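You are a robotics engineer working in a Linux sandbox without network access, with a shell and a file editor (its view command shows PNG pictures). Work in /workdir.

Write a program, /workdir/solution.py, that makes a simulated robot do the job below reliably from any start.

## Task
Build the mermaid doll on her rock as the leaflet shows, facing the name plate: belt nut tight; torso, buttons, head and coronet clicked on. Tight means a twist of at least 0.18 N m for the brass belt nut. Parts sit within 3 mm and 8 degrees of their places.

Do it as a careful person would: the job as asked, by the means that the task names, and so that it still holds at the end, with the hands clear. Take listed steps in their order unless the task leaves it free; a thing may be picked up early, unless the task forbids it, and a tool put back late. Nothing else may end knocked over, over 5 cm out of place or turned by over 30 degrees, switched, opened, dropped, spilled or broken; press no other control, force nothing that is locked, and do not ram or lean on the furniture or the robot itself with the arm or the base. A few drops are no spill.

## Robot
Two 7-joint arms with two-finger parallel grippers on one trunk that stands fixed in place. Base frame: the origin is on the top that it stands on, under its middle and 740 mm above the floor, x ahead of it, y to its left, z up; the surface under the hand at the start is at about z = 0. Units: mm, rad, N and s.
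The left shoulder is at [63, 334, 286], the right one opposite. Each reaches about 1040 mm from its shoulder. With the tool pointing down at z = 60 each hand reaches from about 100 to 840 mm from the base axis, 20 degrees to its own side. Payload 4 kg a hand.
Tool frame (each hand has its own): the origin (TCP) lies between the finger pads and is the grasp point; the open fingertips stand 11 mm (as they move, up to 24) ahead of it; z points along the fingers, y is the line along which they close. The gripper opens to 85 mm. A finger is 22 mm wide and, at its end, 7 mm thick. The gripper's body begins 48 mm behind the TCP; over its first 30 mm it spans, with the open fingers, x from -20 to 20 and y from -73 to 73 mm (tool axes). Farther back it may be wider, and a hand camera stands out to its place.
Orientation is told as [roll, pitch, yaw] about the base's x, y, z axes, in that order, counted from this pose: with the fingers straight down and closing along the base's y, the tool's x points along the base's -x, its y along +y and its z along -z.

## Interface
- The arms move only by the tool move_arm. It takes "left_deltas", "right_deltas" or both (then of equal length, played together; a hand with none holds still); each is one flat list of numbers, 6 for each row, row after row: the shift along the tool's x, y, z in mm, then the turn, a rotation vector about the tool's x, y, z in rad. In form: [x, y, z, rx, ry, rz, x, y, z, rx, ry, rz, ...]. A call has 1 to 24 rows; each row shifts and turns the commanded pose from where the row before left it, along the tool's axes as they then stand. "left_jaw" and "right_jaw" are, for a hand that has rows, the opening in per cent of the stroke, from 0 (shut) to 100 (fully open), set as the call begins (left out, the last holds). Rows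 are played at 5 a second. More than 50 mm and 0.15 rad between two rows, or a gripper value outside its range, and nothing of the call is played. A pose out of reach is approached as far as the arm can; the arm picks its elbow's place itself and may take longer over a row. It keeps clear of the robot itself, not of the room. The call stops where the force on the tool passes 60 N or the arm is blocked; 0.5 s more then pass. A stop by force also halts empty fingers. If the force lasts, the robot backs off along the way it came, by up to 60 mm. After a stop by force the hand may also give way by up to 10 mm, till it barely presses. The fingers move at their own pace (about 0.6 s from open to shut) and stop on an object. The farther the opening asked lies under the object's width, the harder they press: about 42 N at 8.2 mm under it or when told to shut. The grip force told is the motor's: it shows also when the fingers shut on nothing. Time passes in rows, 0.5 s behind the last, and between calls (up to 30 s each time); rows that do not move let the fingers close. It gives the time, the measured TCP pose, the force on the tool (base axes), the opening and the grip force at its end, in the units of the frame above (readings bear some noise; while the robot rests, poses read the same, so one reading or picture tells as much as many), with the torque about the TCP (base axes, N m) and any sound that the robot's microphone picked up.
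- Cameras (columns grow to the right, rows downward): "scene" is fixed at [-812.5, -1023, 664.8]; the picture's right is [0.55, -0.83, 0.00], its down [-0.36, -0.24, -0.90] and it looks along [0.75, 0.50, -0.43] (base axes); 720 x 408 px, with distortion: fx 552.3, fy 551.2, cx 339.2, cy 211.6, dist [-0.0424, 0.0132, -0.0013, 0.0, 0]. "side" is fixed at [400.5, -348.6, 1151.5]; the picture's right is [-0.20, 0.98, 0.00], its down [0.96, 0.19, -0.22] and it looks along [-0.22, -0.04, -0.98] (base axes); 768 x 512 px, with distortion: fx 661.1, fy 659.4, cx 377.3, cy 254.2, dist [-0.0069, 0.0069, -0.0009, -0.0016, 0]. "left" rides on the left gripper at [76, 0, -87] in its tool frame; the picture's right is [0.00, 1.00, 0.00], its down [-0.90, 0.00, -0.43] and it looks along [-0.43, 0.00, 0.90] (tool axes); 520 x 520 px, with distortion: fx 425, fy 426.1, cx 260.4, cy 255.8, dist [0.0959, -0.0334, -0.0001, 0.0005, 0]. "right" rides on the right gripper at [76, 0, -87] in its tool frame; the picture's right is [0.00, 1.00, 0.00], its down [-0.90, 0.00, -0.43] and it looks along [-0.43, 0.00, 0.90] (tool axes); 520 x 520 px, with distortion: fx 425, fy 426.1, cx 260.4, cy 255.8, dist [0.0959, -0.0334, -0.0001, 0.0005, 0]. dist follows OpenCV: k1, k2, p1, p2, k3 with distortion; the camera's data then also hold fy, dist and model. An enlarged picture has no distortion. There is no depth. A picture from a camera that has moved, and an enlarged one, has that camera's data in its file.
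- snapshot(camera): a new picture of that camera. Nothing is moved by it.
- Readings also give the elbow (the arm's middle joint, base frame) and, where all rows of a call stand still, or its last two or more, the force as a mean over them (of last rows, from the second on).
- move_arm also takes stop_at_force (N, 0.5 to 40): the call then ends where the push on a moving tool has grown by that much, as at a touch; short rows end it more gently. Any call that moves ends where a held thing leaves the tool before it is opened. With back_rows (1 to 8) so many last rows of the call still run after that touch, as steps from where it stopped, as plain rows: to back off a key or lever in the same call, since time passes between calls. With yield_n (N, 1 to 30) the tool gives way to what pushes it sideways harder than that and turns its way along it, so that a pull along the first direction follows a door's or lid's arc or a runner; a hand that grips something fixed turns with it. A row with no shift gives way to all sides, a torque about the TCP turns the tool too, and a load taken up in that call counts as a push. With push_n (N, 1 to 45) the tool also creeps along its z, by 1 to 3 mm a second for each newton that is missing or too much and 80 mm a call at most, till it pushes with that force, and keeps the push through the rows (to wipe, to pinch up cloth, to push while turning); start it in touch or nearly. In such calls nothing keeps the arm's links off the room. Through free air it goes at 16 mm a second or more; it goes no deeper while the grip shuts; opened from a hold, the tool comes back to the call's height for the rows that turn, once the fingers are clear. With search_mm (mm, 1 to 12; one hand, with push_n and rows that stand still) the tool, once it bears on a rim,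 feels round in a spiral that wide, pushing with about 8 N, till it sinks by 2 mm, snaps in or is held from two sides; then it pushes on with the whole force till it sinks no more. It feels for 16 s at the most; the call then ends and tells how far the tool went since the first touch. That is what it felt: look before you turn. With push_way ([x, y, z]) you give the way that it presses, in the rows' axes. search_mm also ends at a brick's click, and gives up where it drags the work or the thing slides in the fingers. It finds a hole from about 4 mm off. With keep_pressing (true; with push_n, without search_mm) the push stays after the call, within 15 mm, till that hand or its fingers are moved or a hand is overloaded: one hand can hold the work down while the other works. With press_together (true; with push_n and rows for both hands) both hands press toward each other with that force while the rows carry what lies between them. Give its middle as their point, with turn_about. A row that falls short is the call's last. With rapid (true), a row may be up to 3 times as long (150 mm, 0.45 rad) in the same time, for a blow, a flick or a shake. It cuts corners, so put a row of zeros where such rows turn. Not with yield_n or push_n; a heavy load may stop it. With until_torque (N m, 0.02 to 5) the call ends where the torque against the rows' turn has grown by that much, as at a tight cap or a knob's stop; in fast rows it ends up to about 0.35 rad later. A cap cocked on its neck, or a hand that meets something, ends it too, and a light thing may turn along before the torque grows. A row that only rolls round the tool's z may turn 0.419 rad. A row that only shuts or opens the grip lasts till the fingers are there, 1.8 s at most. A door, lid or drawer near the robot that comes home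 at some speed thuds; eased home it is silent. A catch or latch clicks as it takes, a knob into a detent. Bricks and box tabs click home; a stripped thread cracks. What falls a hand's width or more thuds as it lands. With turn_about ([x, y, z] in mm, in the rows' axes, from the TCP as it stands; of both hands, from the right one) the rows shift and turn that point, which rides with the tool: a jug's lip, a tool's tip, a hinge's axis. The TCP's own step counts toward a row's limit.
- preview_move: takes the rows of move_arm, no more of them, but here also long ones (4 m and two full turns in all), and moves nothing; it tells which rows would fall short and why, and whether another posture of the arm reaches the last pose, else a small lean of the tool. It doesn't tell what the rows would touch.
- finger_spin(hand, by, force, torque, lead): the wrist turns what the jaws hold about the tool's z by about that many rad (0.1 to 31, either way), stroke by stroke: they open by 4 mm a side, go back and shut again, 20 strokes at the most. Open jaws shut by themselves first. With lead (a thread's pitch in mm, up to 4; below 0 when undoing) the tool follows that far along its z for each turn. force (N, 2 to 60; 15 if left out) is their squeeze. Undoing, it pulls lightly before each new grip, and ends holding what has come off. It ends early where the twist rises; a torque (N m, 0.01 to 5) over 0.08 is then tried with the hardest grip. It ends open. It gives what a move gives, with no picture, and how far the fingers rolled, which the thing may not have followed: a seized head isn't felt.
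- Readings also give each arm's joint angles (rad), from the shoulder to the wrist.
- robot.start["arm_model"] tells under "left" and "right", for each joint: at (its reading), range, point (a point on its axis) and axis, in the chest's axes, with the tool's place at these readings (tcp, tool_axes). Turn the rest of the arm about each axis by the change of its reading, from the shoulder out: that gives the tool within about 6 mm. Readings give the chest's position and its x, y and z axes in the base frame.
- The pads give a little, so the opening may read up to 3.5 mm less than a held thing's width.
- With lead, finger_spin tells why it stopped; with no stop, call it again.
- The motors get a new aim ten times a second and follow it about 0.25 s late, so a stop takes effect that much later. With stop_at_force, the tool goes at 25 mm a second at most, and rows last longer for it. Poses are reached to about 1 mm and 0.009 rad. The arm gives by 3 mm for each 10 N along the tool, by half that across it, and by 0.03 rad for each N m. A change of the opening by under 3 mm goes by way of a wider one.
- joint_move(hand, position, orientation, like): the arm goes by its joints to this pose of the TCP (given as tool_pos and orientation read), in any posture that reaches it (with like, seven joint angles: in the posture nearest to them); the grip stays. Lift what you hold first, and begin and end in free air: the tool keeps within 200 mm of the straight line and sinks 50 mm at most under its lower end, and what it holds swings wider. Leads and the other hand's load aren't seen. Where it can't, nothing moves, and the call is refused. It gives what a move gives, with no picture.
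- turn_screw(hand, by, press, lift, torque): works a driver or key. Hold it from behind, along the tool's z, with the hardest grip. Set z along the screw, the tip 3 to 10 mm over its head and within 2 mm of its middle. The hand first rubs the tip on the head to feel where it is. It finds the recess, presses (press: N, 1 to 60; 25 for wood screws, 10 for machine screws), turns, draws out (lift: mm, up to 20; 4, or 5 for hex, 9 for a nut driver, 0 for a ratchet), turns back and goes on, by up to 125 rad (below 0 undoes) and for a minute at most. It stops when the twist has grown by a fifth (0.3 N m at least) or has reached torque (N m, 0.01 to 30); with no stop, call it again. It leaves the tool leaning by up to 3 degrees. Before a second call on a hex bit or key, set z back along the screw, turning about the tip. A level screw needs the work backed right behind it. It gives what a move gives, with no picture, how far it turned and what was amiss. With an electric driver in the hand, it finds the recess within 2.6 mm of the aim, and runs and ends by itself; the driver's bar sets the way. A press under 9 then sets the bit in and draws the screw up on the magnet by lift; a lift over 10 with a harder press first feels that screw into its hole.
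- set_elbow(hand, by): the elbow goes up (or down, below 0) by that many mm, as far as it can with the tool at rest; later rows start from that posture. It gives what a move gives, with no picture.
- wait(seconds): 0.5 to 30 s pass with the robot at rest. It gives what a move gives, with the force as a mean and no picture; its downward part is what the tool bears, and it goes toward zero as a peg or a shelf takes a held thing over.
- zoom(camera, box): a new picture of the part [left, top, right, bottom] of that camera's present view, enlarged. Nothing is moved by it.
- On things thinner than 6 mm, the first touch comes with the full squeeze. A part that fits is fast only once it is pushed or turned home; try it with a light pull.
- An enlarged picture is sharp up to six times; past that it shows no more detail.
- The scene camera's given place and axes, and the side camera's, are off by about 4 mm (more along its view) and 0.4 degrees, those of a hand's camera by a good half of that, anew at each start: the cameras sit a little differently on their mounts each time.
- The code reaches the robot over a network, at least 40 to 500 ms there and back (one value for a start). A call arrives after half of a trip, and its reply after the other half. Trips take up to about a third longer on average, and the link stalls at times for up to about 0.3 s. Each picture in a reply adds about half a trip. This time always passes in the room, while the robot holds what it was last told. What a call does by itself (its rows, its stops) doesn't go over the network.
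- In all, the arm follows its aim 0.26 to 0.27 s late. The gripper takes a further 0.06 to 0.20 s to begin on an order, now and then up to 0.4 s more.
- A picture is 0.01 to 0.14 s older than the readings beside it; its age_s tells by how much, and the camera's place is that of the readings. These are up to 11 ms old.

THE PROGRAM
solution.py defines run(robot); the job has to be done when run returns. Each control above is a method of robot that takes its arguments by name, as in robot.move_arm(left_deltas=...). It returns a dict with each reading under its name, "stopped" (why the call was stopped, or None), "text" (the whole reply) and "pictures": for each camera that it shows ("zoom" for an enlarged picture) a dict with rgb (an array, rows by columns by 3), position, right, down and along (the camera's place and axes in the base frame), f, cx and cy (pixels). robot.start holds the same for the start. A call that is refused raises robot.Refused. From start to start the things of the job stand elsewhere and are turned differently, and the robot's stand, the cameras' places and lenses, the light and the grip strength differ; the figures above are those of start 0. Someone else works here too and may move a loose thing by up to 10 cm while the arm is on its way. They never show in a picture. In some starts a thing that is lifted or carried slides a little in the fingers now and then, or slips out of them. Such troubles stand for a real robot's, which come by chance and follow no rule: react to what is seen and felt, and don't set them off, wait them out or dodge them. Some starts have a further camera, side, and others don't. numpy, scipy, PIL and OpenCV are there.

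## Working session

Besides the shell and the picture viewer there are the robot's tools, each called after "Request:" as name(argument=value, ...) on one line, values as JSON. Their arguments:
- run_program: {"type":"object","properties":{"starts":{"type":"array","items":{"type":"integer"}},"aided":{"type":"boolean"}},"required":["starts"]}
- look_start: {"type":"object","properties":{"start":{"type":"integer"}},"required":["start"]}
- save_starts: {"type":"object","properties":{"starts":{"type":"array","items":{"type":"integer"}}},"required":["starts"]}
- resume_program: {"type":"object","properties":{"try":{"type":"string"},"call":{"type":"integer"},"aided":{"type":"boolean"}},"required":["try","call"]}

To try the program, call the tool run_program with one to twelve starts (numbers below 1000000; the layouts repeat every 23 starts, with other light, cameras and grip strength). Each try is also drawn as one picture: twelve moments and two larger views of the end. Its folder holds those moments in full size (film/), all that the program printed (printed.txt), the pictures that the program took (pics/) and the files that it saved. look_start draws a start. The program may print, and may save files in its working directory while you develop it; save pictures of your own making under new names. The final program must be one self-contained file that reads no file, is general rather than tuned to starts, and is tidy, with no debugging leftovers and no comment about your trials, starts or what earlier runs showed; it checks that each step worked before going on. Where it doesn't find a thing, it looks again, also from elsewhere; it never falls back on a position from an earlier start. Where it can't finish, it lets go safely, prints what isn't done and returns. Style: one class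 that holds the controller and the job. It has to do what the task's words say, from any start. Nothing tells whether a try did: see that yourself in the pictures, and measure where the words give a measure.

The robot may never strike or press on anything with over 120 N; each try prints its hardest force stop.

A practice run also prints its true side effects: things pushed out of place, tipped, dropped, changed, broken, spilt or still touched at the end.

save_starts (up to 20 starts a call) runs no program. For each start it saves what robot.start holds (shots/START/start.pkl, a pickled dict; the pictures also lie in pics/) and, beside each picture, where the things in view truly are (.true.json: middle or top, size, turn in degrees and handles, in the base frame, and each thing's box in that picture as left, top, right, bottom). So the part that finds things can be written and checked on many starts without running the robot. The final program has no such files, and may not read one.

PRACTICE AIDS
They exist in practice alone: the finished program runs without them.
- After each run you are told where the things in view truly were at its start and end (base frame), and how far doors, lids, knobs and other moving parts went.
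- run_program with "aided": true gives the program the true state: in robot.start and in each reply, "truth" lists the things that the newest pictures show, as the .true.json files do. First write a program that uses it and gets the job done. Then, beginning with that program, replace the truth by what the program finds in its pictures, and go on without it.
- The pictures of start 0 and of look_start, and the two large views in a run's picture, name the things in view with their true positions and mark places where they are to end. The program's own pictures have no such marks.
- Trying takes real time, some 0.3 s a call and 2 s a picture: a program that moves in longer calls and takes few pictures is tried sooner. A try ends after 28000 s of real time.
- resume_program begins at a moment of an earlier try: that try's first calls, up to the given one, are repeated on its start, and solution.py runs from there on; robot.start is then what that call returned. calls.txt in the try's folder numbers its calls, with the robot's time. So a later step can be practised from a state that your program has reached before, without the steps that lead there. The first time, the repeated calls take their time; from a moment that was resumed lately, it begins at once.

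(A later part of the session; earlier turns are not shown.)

```bash
cd /workdir && ls && wc -l src/*.py tools/*.py
```

```text
__pycache__
build.py
dev.py
grid.py
lc
ld
lg
lib.py
mer.py
pics
runs
shots
solution.py
src
src_ctx5
start0
tools
    18 src/00_head.py
     9 src/01_robot.py
    15 src/02_colours.py
    64 src/03_shapes.py
    60 src/04_parts.py
    33 src/05_class.py
   119 src/10_geometry.py
   205 src/20_fit.py
   105 src/25_look.py
    97 src/30_room.py
   191 src/40_moves.py
   182 src/50_plan.py
   236 src/60_find.py
   443 src/70_job.py
    19 tools/carve.py
   159 tools/devrun.py
     4 tools/ed.py
    65 tools/exp.py
    54 tools/exp2.py
    50 tools/layouts.py
    29 tools/model0.py
    29 tools/offline.py
     6 tools/old9.py
    48 tools/refine.py
    49 tools/refit.py
    12 tools/slips.py
    35 tools/tri.py
    31 tools/vv.py
  2367 total
```

```bash
cd /workdir && cat src/00_head.py src/01_robot.py src/02_colours.py src/03_shapes.py src/04_parts.py src/05_class.py src/10_geometry.py
```

```text
"""Builds the mermaid doll on her rock.

Lengths are in mm and angles in degrees, except where the robot's own calls want radians. Every thing has a frame
with its origin at the foot of its hole or rod, z up and -y toward the name plate. Poses are 4 x 4 arrays.
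"""
import itertools
from collections import namedtuple

import cv2
import numpy as np
from scipy.spatial import ConvexHull, cKDTree
from scipy.spatial.transform import Rotation

_LEVEL = (np.arange(240) + 0.5) / 120 - 1
_TURN = np.arange(240) * np.pi * (3 - 5 ** 0.5)
BALL = 1.01 * np.c_[np.sqrt(1 - _LEVEL ** 2) * np.cos(_TURN), np.sqrt(1 - _LEVEL ** 2) * np.sin(_TURN), _LEVEL]
UP = np.array([0.0, 0.0, 1.0])

HANDS = ("left", "right")
SHOULDER = {"left": np.array([60.0, 330.0, 286.0]), "right": np.array([60.0, -330.0, 286.0])}
UPPER_ARM, FOREARM, WRIST = 420.8, 314.3, 309.5
POINTING_DOWN = np.diag([-1.0, 1.0, -1.0, 1.0])
STROKE = 85.0
# The hand camera in the tool's frame, and its lens.
CAMERA = np.array([[0, -0.9028, -0.4301, 75.7], [1, 0, 0, 0], [0, -0.4301, 0.9028, -86.7], [0, 0, 0, 1]])
PICTURE = 520

# Hue (degrees) and strength against the table's colour, and the spreads across and along the hue.
COLOURS = {
    "red": (32, 0.41, 0.04, 0.08), "weed": (141, 0.30, 0.04, 0.07), "orange": (53, 0.33, 0.03, 0.06),
    "brass": (70, 0.31, 0.03, 0.07), "teal": (-143, 0.30, 0.05, 0.06), "purple": (-70, 0.24, 0.045, 0.055),
    "yellow": (77, 0.32, 0.03, 0.06), "white": (-106, 0.0, 0.02, 0.03), "pink": (-27, 0.14, 0.05, 0.035),
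    "green": (146, 0.21, 0.035, 0.045), "blue": (-108, 0.34, 0.045, 0.07), "button": (46, 0.37, 0.03, 0.06),
    "wood": (60, 0.14, 0.02, 0.03), "silver": (-104, 0.02, 0.025, 0.04), "skin": (-108, 0.095, 0.025, 0.03),
    "yarn": (37, 0.60, 0.05, 0.11), "stone": (-110, 0.04, 0.03, 0.04), "gold": (70, 0.31, 0.03, 0.07),
    "iris": (-154, 0.23, 0.05, 0.08), "lips": (26, 0.28, 0.05, 0.11), "rouge": (12, 0.11, 0.04, 0.04),
}

# Colours that stand out by being lighter or darker than what is behind them.
LIGHTER, DARKER = ("white", "silver", "brass", "gold"), ("stone", "brass", "gold")
# How far a ribbed or toothed rim strays from the smooth outline.
ROUGHNESS = {"yellow": 0.9, "white": 0.35, "stone": 1.5, "yarn": 0.5}
# Convex pieces by colour. A lathe is x, y, depth to width, and pairs of radius and height; a tube is a row of
# x, y, z and radius; blades are a row of heading, foot and length, and one of per cent along, reach and half sizes.
# A piece whose colour is not listed above takes room and hides others, but isn't looked for.
_ARM = [("skin", "lathe", 0, 0, 1, [7.2, 0, 8.2, 2, 8.2, 8.1, 7, 10.1]),
        ("skin", "tube", [-11.8, 0, 2.7, 5.4, -15.7, 0.6, -13, 5.5, -17.7, -0.5, -28.7, 4.9, -17.3, -8.3, -36.6, 4.5,
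                          -16.1, -19.4, -43, 3.6]),
        ("skin", "egg", -15, -27.4, -46.5, 3.1, 7.6, 5.4, 0),
        ("fingers", "prism", -57, -45, [-16, -30, -13, -30, -12, -43, -16, -43])]
SHAPES = {
    "rock": [("brass", "lathe", 0, 0, 1, [2.9, 28, 2.9, 151.7, 2, 153.7]),
             ("brass", "lathe", 0, 0, 1, [2, 153.5, 2, 174.8, 1.3, 176.5]),
             ("brass", "mirror", "lathe", 70, -30, 1, [1.9, 28, 1.9, 36.8, 1.3, 38]),
             ("brass", "mirror", "lathe", 72, 22, 1, [1.9, 28, 1.9, 36.8, 1.3, 38]),
             ("plate", "box", -25, 25, -87, -82, 7, 19), ("base", "lathe", 0, 0, 0.765, [111, 0, 112, 15, 101, 28])],
    "boulder": [("stone", "lathe", 0, 0, 0.76, [108, 0, 109, 15, 101, 28])],
    "tray": [("wood", "box", -108.4, 98, -127.5, 118, 0, 8),
             ("post", "box", -39, -30, 85, 94, 8, 76), ("post", "box", 20, 29, 85, 94, 8, 76),
             ("post", "lathe", 62.7, 0, 1, [5.5, 8, 5.5, 73]), ("post", "lathe", 62.7, 0, 1, [2.3, 73, 2.3, 85]),
             ("post", "lathe", -34.6, 89.5, 1, [3, 76, 3, 88]), ("post", "lathe", 24.4, 89.5, 1, [3, 76, 3, 88])],
    "urchin": [("white", "lathe", 0, 0, 1, [9.8, 0, 14.6, 4.5, 14.9, 9.5, 13.3, 14.9, 9.3, 18.1, 4, 19])],
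    "starfish": [("orange", "lathe", 0, 0, 1, [9, 0, 9.2, 4.6, 8.9, 9.1, 6.1, 14]),
                 ("orange", "round", 5, "tube", [9.1, 0, 6.1, 5.3, 18.6, 0, 3.1, 2.5])],
    "seaweed": [("weed", "lathe", 0, 0, 1, [10.5, 0, 10.5, 8.8, 7.3, 14]),
                ("weed", "blades", [17, 13, 55.4, 137, 13, 43.2, 258, 13, 34.2],
                 [0, 1.5, 1.5, 1, 20, 5.4, 3.5, 2, 37, 8.1, 4.6, 2.2, 47, 7.2, 4.6, 2.4, 68, 4.7, 3.8, 1.6,
                  84, 6.7, 2.9, 1.3, 100, 9.2, 1.7, 0.8])],
    "coral": [("red", "lathe", 0, 0, 1, [10.5, 0, 10.5, 8.8, 7.3, 14]),
              ("red", "tube", [0, 0, 14.8, 4.8, 1.2, 0, 29.9, 4, 0, 0, 43.1, 3.4, -2, 0, 57.6, 2.9]),
              ("red", "tube", [1.6, 0, 25.3, 2.6, 8.6, 0, 32.5, 2.6, 10.9, 0, 42.5, 2.1]),
              ("red", "tube", [0.3, 0.4, 42.3, 2.8, 4.7, 7.2, 49.5, 2.6, 5.9, 9.3, 59.8, 2.1]),
              ("red", "tube", [-1.2, 1.1, 31.2, 2.7, -4.4, 7.2, 37.4, 2.8, -5.6, 9.4, 47.8, 2.1]),
              ("red", "tube", [-0.5, -1.6, 37.7, 3.6, -4.2, -7.1, 42.3, 2.5, -5.4, -9.6, 52.7, 2.1])],
    "fin": [("pink", "lathe", 0, 0, 1, [10.9, 0, 12.8, 2, 13, 8.4, 10.3, 12]),
            ("pink", "egg", 0, -16.8, 5.9, 10.7, 10.6, 5.7, 0),
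            ("pink", "mirror", "egg", 21, -41.9, 5.4, 30.5, 15.1, 5, -60)],
    "purple": [("purple", "lathe", 0, 0, 1, [11.5, 0, 13.3, 4, 15.2, 10, 16.1, 16, 16.5, 20.5, 14, 24])],
    "blue": [("blue", "lathe", 0, 0, 1, [15.1, 0, 17.1, 4, 19.2, 10, 20.4, 16, 21, 20.5, 18.7, 24])],
    "teal": [("teal", "lathe", 0, 0, 1, [19.9, 0, 21.5, 4, 23.6, 10, 24.5, 16, 25.1, 20.5, 22.5, 24])],
    "green": [("green", "lathe", 0, 0, 1, [23.7, 0, 25, 4, 26.4, 10, 26.8, 16, 27.1, 20.6, 24.8, 24])],
    "frill": [("yellow", "lathe", 0, 0, 1, [27.8, 0, 28.2, 4.5, 26.7, 8, 24.8, 10])],
    "nut": [("gold", "lathe", 0, 0, 1, [12.7, 0, 14.2, 1, 14.2, 9.5, 12.9, 12])],
    "torso": [("skin", "lathe", 0, 0, 0.8, [13.6, 0, 14.5, 3, 17.6, 32, 18.2, 40, 18, 50, 13.7, 54.3, 8, 55.6]),
              ("skin", "lathe", 0, 0, 1, [7.5, 54, 7.2, 63.9]),
              ("skin", "mirror", "box", 15, 32.2, -5.2, 5.2, 36.7, 43.5),
              ("brass", "mirror", "box", 25.7, 30.4, -2.4, 2.4, 43, 60),
              ("wood", "lathe", 0, 0, 1, [3.8, 62, 3.8, 78.4, 3.2, 79.6]),
              ("purple", "mirror", "egg", 10, -13.2, 35.7, 7, 2.5, 5.5, 16)],
    "right arm": _ARM,
    "left arm": [(colour, "flip", *entry) for colour, *entry in _ARM],
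    "button": [("button", "lathe", 0, 0, 1, [7.6, 0, 7.9, 0.7, 8, 7.4, 6.4, 8.9, 3, 10.3])],
    "necklace": [("silver", "lathe", 0, 0, 1, [10.4, 0, 11.4, 1.2, 11.4, 6.6, 10.4, 7.4]),
                 ("white", "round", 12, "tube", [11.5, 0, 3.9, 2.5])],
    "head": [("skin", "lathe", 0, 0, 1, [9.2, 0, 15.4, 5.8, 19.5, 15.2, 20.4, 25.6, 19.5, 35, 15.4, 42.4, 5, 45]),
             ("skin", "egg", 0, -19.8, 20, 1.8, 2.1, 3, 0), ("lips", "egg", 0, -17.4, 11.3, 4.3, 0.9, 2, 0),
             ("iris", "mirror", "egg", 8.3, -18.8, 25.9, 1.8, 0.5, 2, 24),
             ("rouge", "mirror", "egg", 11.2, -16.2, 17, 3.1, 0.5, 1.8, 35),
             ("brass", "lathe", 0, 0, 1, [2.4, 44, 2.4, 59.1, 1.5, 60.7])],
    "wig": [("yarn", "lathe", 0, 0, 1, [22.7, -8.7, 19.3, -2.5, 15.3, 0.9, 4, 2]),
            ("yarn", "mirror", "arc", -5, 45, 2, [15.3, 0, 23, -8.1, 28, -20, 26.9, -37.2, 23, -37.5, 21, -14]),
            ("yarn", "arc", 45, 135, 4, [16.5, 0, 23.2, -8.3, 28.1, -21.4, 27.5, -53.4, 23, -54.6, 21, -14])],
    "coronet": [("chrome", "lathe", 0, 0, 1, [9, 0, 9.5, 12]), ("silver", "lathe", 0, 0, 1, [10.4, 11.8, 9.2, 12.8]),
                ("white", "round", 8, "tube", [8.6, 0, 14.2, 1.6])],
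}


# A grip: the point between the pads in the part's frame, the part's width there, the turns of the line along
# which the fingers may close (0 is the part's y), and how far the hand may lean.
Grip = namedtuple("Grip", "place width closings tilt", defaults=[90])
ANY_WAY = tuple(range(0, 360, 15))
ALONG_X, ALONG_Y = (90, 270), (0, 180)
NEAR_X = tuple(turn for turn in ANY_WAY if 45 <= turn % 180 <= 135)
PLANT_GRIPS = [Grip((0, 0, 6), 21, ANY_WAY), Grip((0, 0, 11), 20.5, ANY_WAY)]
# A part, in the leaflet's order. host and place: where it ends; peg: how far it slides on; period: the turn that
# leaves it looking the same (0: round); tilt: how far the hand may lean while fitting it; fixing: what holds it;
# grips: the one for fitting it, then any that will do for shifting it.
Part = namedtuple("Part", "shape host place peg period tilt fixing grips")
PARTS = {
    "urchin": Part("urchin", "rock", (70, -30, 28), 10, 0, 26, None, [Grip((0, 0, 8), 30, ANY_WAY)]),
    "starfish": Part("starfish", "rock", (-70, -30, 28), 10, 72, 12, None, [Grip((5, 0, 1.5), 40, ALONG_Y)]),
    "seaweed": Part("seaweed", "rock", (72, 22, 28), 10, 360, 26, None, PLANT_GRIPS),
    "coral": Part("coral", "rock", (-72, 22, 28), 10, 360, 26, None, PLANT_GRIPS),
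    "fin": Part("fin", "rock", (0, 0, 28), 149, 360, 34, None,
                [Grip((0, 0, 4.2), 26, NEAR_X), Grip((0, -20.6, 5), 67, ALONG_Y, 12),
                 Grip((25, -49, 5), 30, (120, 300), 26), Grip((-25, -49, 5), 30, (60, 240), 26)]),
    "purple tail section": Part("purple", "rock", (0, 0, 40), 137, 0, 39, None, [Grip((0, 0, 19), 33, ANY_WAY)]),
    "blue tail section": Part("blue", "rock", (0, 0, 64), 113, 0, 39, None, [Grip((0, 0, 19), 42, ANY_WAY)]),
    "teal tail section": Part("teal", "rock", (0, 0, 88), 89, 0, 39, None, [Grip((0, 0, 19), 50, ANY_WAY)]),
    "green tail section": Part("green", "rock", (0, 0, 112), 65, 0, 39, None, [Grip((0, 0, 19), 54, ANY_WAY)]),
    "frill": Part("frill", "rock", (0, 0, 136), 41, 0, 12, None, [Grip((0, 0, 5), 56, ANY_WAY)]),
    "nut": Part("nut", "rock", (0, 0, 146), 31, 0, 0, "thread", [Grip((0, 0, 11), 28, ANY_WAY)]),
    "torso": Part("torso", "rock", (0, 0, 159.5), 17.5, 360, 12, "click",
                  [Grip((0, -0.7, 42), 30, ALONG_Y), Grip((0, 0, 13), 31.5, ALONG_X)]),
    "right arm": Part("right arm", "torso", (-28, 0, 44.5), 15.5, 360, 26, None,
                      [Grip((-3, 0, 5), 16, ALONG_Y), Grip((-16, 0, -15), 10.5, ANY_WAY)]),
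    "left arm": Part("left arm", "torso", (28, 0, 44.5), 15.5, 360, 26, None,
                     [Grip((3, 0, 5), 16, ALONG_Y), Grip((16, 0, -15), 10.5, ANY_WAY)]),
    "right button": Part("button", "torso", (-28, 0, 54.3), 6, 0, 12, "click", [Grip((0, 0, 5), 16, ANY_WAY)]),
    "left button": Part("button", "torso", (28, 0, 54.3), 6, 0, 12, "click", [Grip((0, 0, 5), 16, ANY_WAY)]),
    "necklace": Part("necklace", "torso", (0, 0, 56), 23.6, 30, 12, None, [Grip((0, 0, 3), 27, (15,))]),
    "head": Part("head", "torso", (0, 0, 64), 15.6, 360, 12, "click",
                 [Grip((0, 0, 25), 40.5, range(45, 136, 15)), Grip((0, 0, 24), 41, ANY_WAY)]),
    "wig": Part("wig", "head", (0, 0, 45), 16, 360, 26, None, [Grip((0, 0, -19), 56, ALONG_X)]),
    "coronet": Part("coronet", "head", (0, 0, 47), 14, 45, 12, "click", [Grip((0, 0, 7), 20, (0, 15, 30))]),
}
# Where the parts that come on the tray lie in its frame.
ON_TRAY = {
    "torso": (-66.5, 0, 8), "head": (0, 0, 8), "wig": (62.7, 0, 75), "right arm": (-34.6, 89.5, 76),
    "left arm": (24.4, 89.5, 76), "right button": (-82, -84.6, 8), "left button": (-42.8, -84.6, 8),
    "necklace": (10.2, -84.6, 8), "coronet": (62.7, -84.6, 8),
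}
HANGING = ("right arm", "left arm", "wig")  # the parts that can't stand
FACE = ("iris", "lips", "rouge")
# How the hand may lean for a standing part and for a tipped one; above 0 the camera's side is the lower.
TILTS = (0, -12, 12, -26, 24, -32, 34, -38, 39)
STEEP = (0, -15, 15, -30, 30, -42, 41, 47, -52, -60)
TIPPED = 8  # the least lean of a part that doesn't count as standing
SEEN = 0.33  # the least score of a fit that counts as seeing a thing
STILL_SEEN = 0.21  # the same where a thing is known to have been a moment ago
SEATED = 2.8  # the most that a part may be measured above its seat
NUT_TORQUE = 0.25
# Where round its aim a part is tried that bears on the tip of its peg.
PECKS = [radius * np.array([np.cos(turn), np.sin(turn), 0]) for radius, count in ((0, 1), (1.4, 6), (2.6, 8))
         for turn in np.arange(count) * 2 * np.pi / count]

Match = namedtuple("Match", "pose score mount")
Choice = namedtuple("Choice", "cost hand grip width")
Load = namedtuple("Load", "name pose width")


class Setback(Exception):
    """A step did not go as planned."""


class MermaidBuilder:
    """The controller of both arms and the job."""

    def __init__(self, robot):
        self.robot = robot
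        self.readings = dict(robot.start)
        self.shapes = {name: self.shape(entries) for name, entries in SHAPES.items()}
        self.shapes.update({name: self.shapes[part.shape] for name, part in PARTS.items()})
        self.clouds = {name: self.cloud(pieces) for name, pieces in self.shapes.items()}
        self.poses = {}  # the things that are not in a hand
        self.load = dict.fromkeys(HANDS)  # a hand's part and its pose in the tool's frame
        self.missing = {}  # where things were last seen
        self.taken = set()  # the parts that have been in a hand
        self.mounted = []  # the parts on their pegs
        self.fast = set()  # those that have clicked or are tight
        self.fitted = []  # those that have been checked
        self.room = None  # where the rock first stood, in front of the leaflet
        self.aim = {hand: self.tool(hand) for hand in HANDS}
        self.hand = "left"  # the hand at work; the other one keeps out of its way
        self.mount = {hand: np.eye(4) for hand in HANDS}
        self.white = {}
        self.clicked = False  # whether a click has been heard since this was last cleared
        self.slipped = False  # whether a part has left the fingers since they last took one
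        self.failed = []  # tool poses that an arm failed to reach
    # ------------------------------------------------------------------ geometry

    @staticmethod
    def frame(x=0.0, y=0.0, z=0.0, yaw=0.0, pitch=0.0, roll=0.0):
        """A 4 x 4 pose from a place (mm) and turns (degrees)."""
        (ca, cb, cc), (sa, sb, sc) = (of(np.radians([yaw, pitch, roll])) for of in (np.cos, np.sin))
        return np.array([[ca * cb, ca * sb * sc - sa * cc, ca * sb * cc + sa * sc, x],
                         [sa * cb, sa * sb * sc + ca * cc, sa * sb * cc - ca * sc, y],
                         [-sb, cb * sc, cb * cc, z], [0, 0, 0, 1]])

    @staticmethod
    def twist(step):
        """A 4 x 4 pose from a shift and a rotation vector."""
        pose = np.eye(4)
        pose[:3, :3] = Rotation.from_rotvec(step[3:]).as_matrix()
        pose[:3, 3] = step[:3]
        return pose

    @staticmethod
    def untwist(pose):
        return np.r_[pose[:3, 3], Rotation.from_matrix(pose[:3, :3]).as_rotvec()]

    @staticmethod
    def carry(pose, points):
        return np.asarray(points, float) @ pose[:3, :3].T + pose[:3, 3]

    @staticmethod
    def shifted(pose, by):
        pose = pose.copy()
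        pose[:3, 3] += by
        return pose

    @staticmethod
    def yaw_of(pose):
        return float(np.degrees(np.arctan2(pose[1, 0] - pose[0, 1], pose[0, 0] + pose[1, 1])))

    @staticmethod
    def lean_of(pose):
        return float(np.degrees(np.arccos(np.clip(pose[2, 2], -1, 1))))

    @staticmethod
    def wrap(angle, period=360.0):
        return (angle + period / 2) % period - period / 2

    @classmethod
    def solid(cls, kind, *size):
        """The corner points of the convex pieces that one entry of a shape stands for."""
        if kind == "lathe":
            x, y, depth, profile = size
            radius, height = np.reshape(profile, (-1, 2)).T
            turn = np.linspace(0, 2 * np.pi, 40 if radius.max() > 6 else 16, endpoint=False)
            return [np.stack([x + np.outer(radius, np.cos(turn)), y + depth * np.outer(radius, np.sin(turn)),
                              np.outer(height, turn * 0 + 1)], -1).reshape(-1, 3)]
        if kind == "arc":
            first, last, count, profile = size
            radius, height = np.reshape(profile, (-1, 2)).T
            turns = np.radians(np.linspace(first, last, count + 1))
            return [np.stack([np.outer(radius, np.cos(turn)), np.outer(radius, np.sin(turn)),
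                              np.outer(height, turn * 0 + 1)], -1).reshape(-1, 3)
                    for turn in np.linspace(turns[:-1], turns[1:], 4).T]
        if kind == "box":
            return [np.array(list(itertools.product(size[0:2], size[2:4], size[4:6])), float)]
        if kind == "prism":
            rim = np.reshape(size[2], (-1, 2))
            return [np.vstack([np.c_[rim, np.full(len(rim), z)] for z in size[:2]])]
        if kind == "egg":
            return [cls.carry(cls.frame(*size[:3], size[6]), BALL * size[3:6])]
        if kind == "tube":
            balls = [node[:3] + BALL[::3] * node[3] for node in np.reshape(size[0], (-1, 4))]
            return [np.vstack(pair) for pair in zip(balls, balls[1:])] or balls
        if kind == "blades":
            turn = np.linspace(0, 2 * np.pi, 12, endpoint=False)
            rings = np.array([[np.c_[out * np.cos(way) + a * np.cos(turn), out * np.sin(way) + b * np.sin(turn),
                                     foot + share / 100 * length + 0 * turn]
                               for share, out, a, b in np.reshape(size[1], (-1, 4))]
                              for way, foot, length in np.reshape(size[0], (-1, 3)) * [np.pi / 180, 1, 1]])
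            return list(np.concatenate([rings[:, :-1], rings[:, 1:]], 2).reshape(-1, 24, 3))
        if kind == "round":
            count = size[0]
            return [cls.carry(cls.frame(yaw=360 * k / count), piece)
                    for k in range(count) for piece in cls.solid(*size[1:])]
        sides = {"mirror": (1, -1), "flip": (-1,)}[kind]
        return [piece * [side, 1, 1] for side in sides for piece in cls.solid(*size)]

    @classmethod
    def shape(cls, entries):
        """Convex pieces with their colours, bounding planes and bounding spheres."""
        pieces = []
        for colour, *entry in entries:
            for points in cls.solid(*entry):
                middle = (points.min(0) + points.max(0)) / 2
                pieces.append(dict(colour=colour, points=points, middle=middle,
                                   radius=np.linalg.norm(points - middle, axis=1).max(),
                                   planes=np.unique(ConvexHull(points).equations.round(4), axis=0)))
        return pieces

    @staticmethod
    def cloud(pieces):
        """Points about 3 mm apart on a shape's surface, and sparser on broad pieces."""
        found = []
        for piece in pieces:
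            points = piece["points"]
            pitch = 3.0 if np.median(np.ptp(points, axis=0)) < 80 else 8.0
            corners = points[ConvexHull(points).simplices]
            count = int(np.ceil(np.linalg.norm(corners - np.roll(corners, 1, 1), axis=-1).max() / pitch))
            shares = np.array([(a, b, count - a - b) for a in range(count + 1) for b in range(count + 1 - a)]) / count
            dense = np.vstack([points, np.einsum("sk,tkd->tsd", shares, corners).reshape(-1, 3)])
            found.append(dense[np.unique(np.round(dense / pitch), axis=0, return_index=True)[1]])
        return np.vstack(found)


    def merged(self, origin, poses):
        """One shape, in the frame of origin, from things at these poses."""
        pieces = []
        for name, pose in poses.items():
            local = np.linalg.inv(origin) @ pose
            pieces += [dict(piece, points=self.carry(local, piece["points"]), middle=self.carry(local, piece["middle"]),
                            planes=piece["planes"] @ np.linalg.inv(local)) for piece in self.shapes[name]]
        return pieces
```

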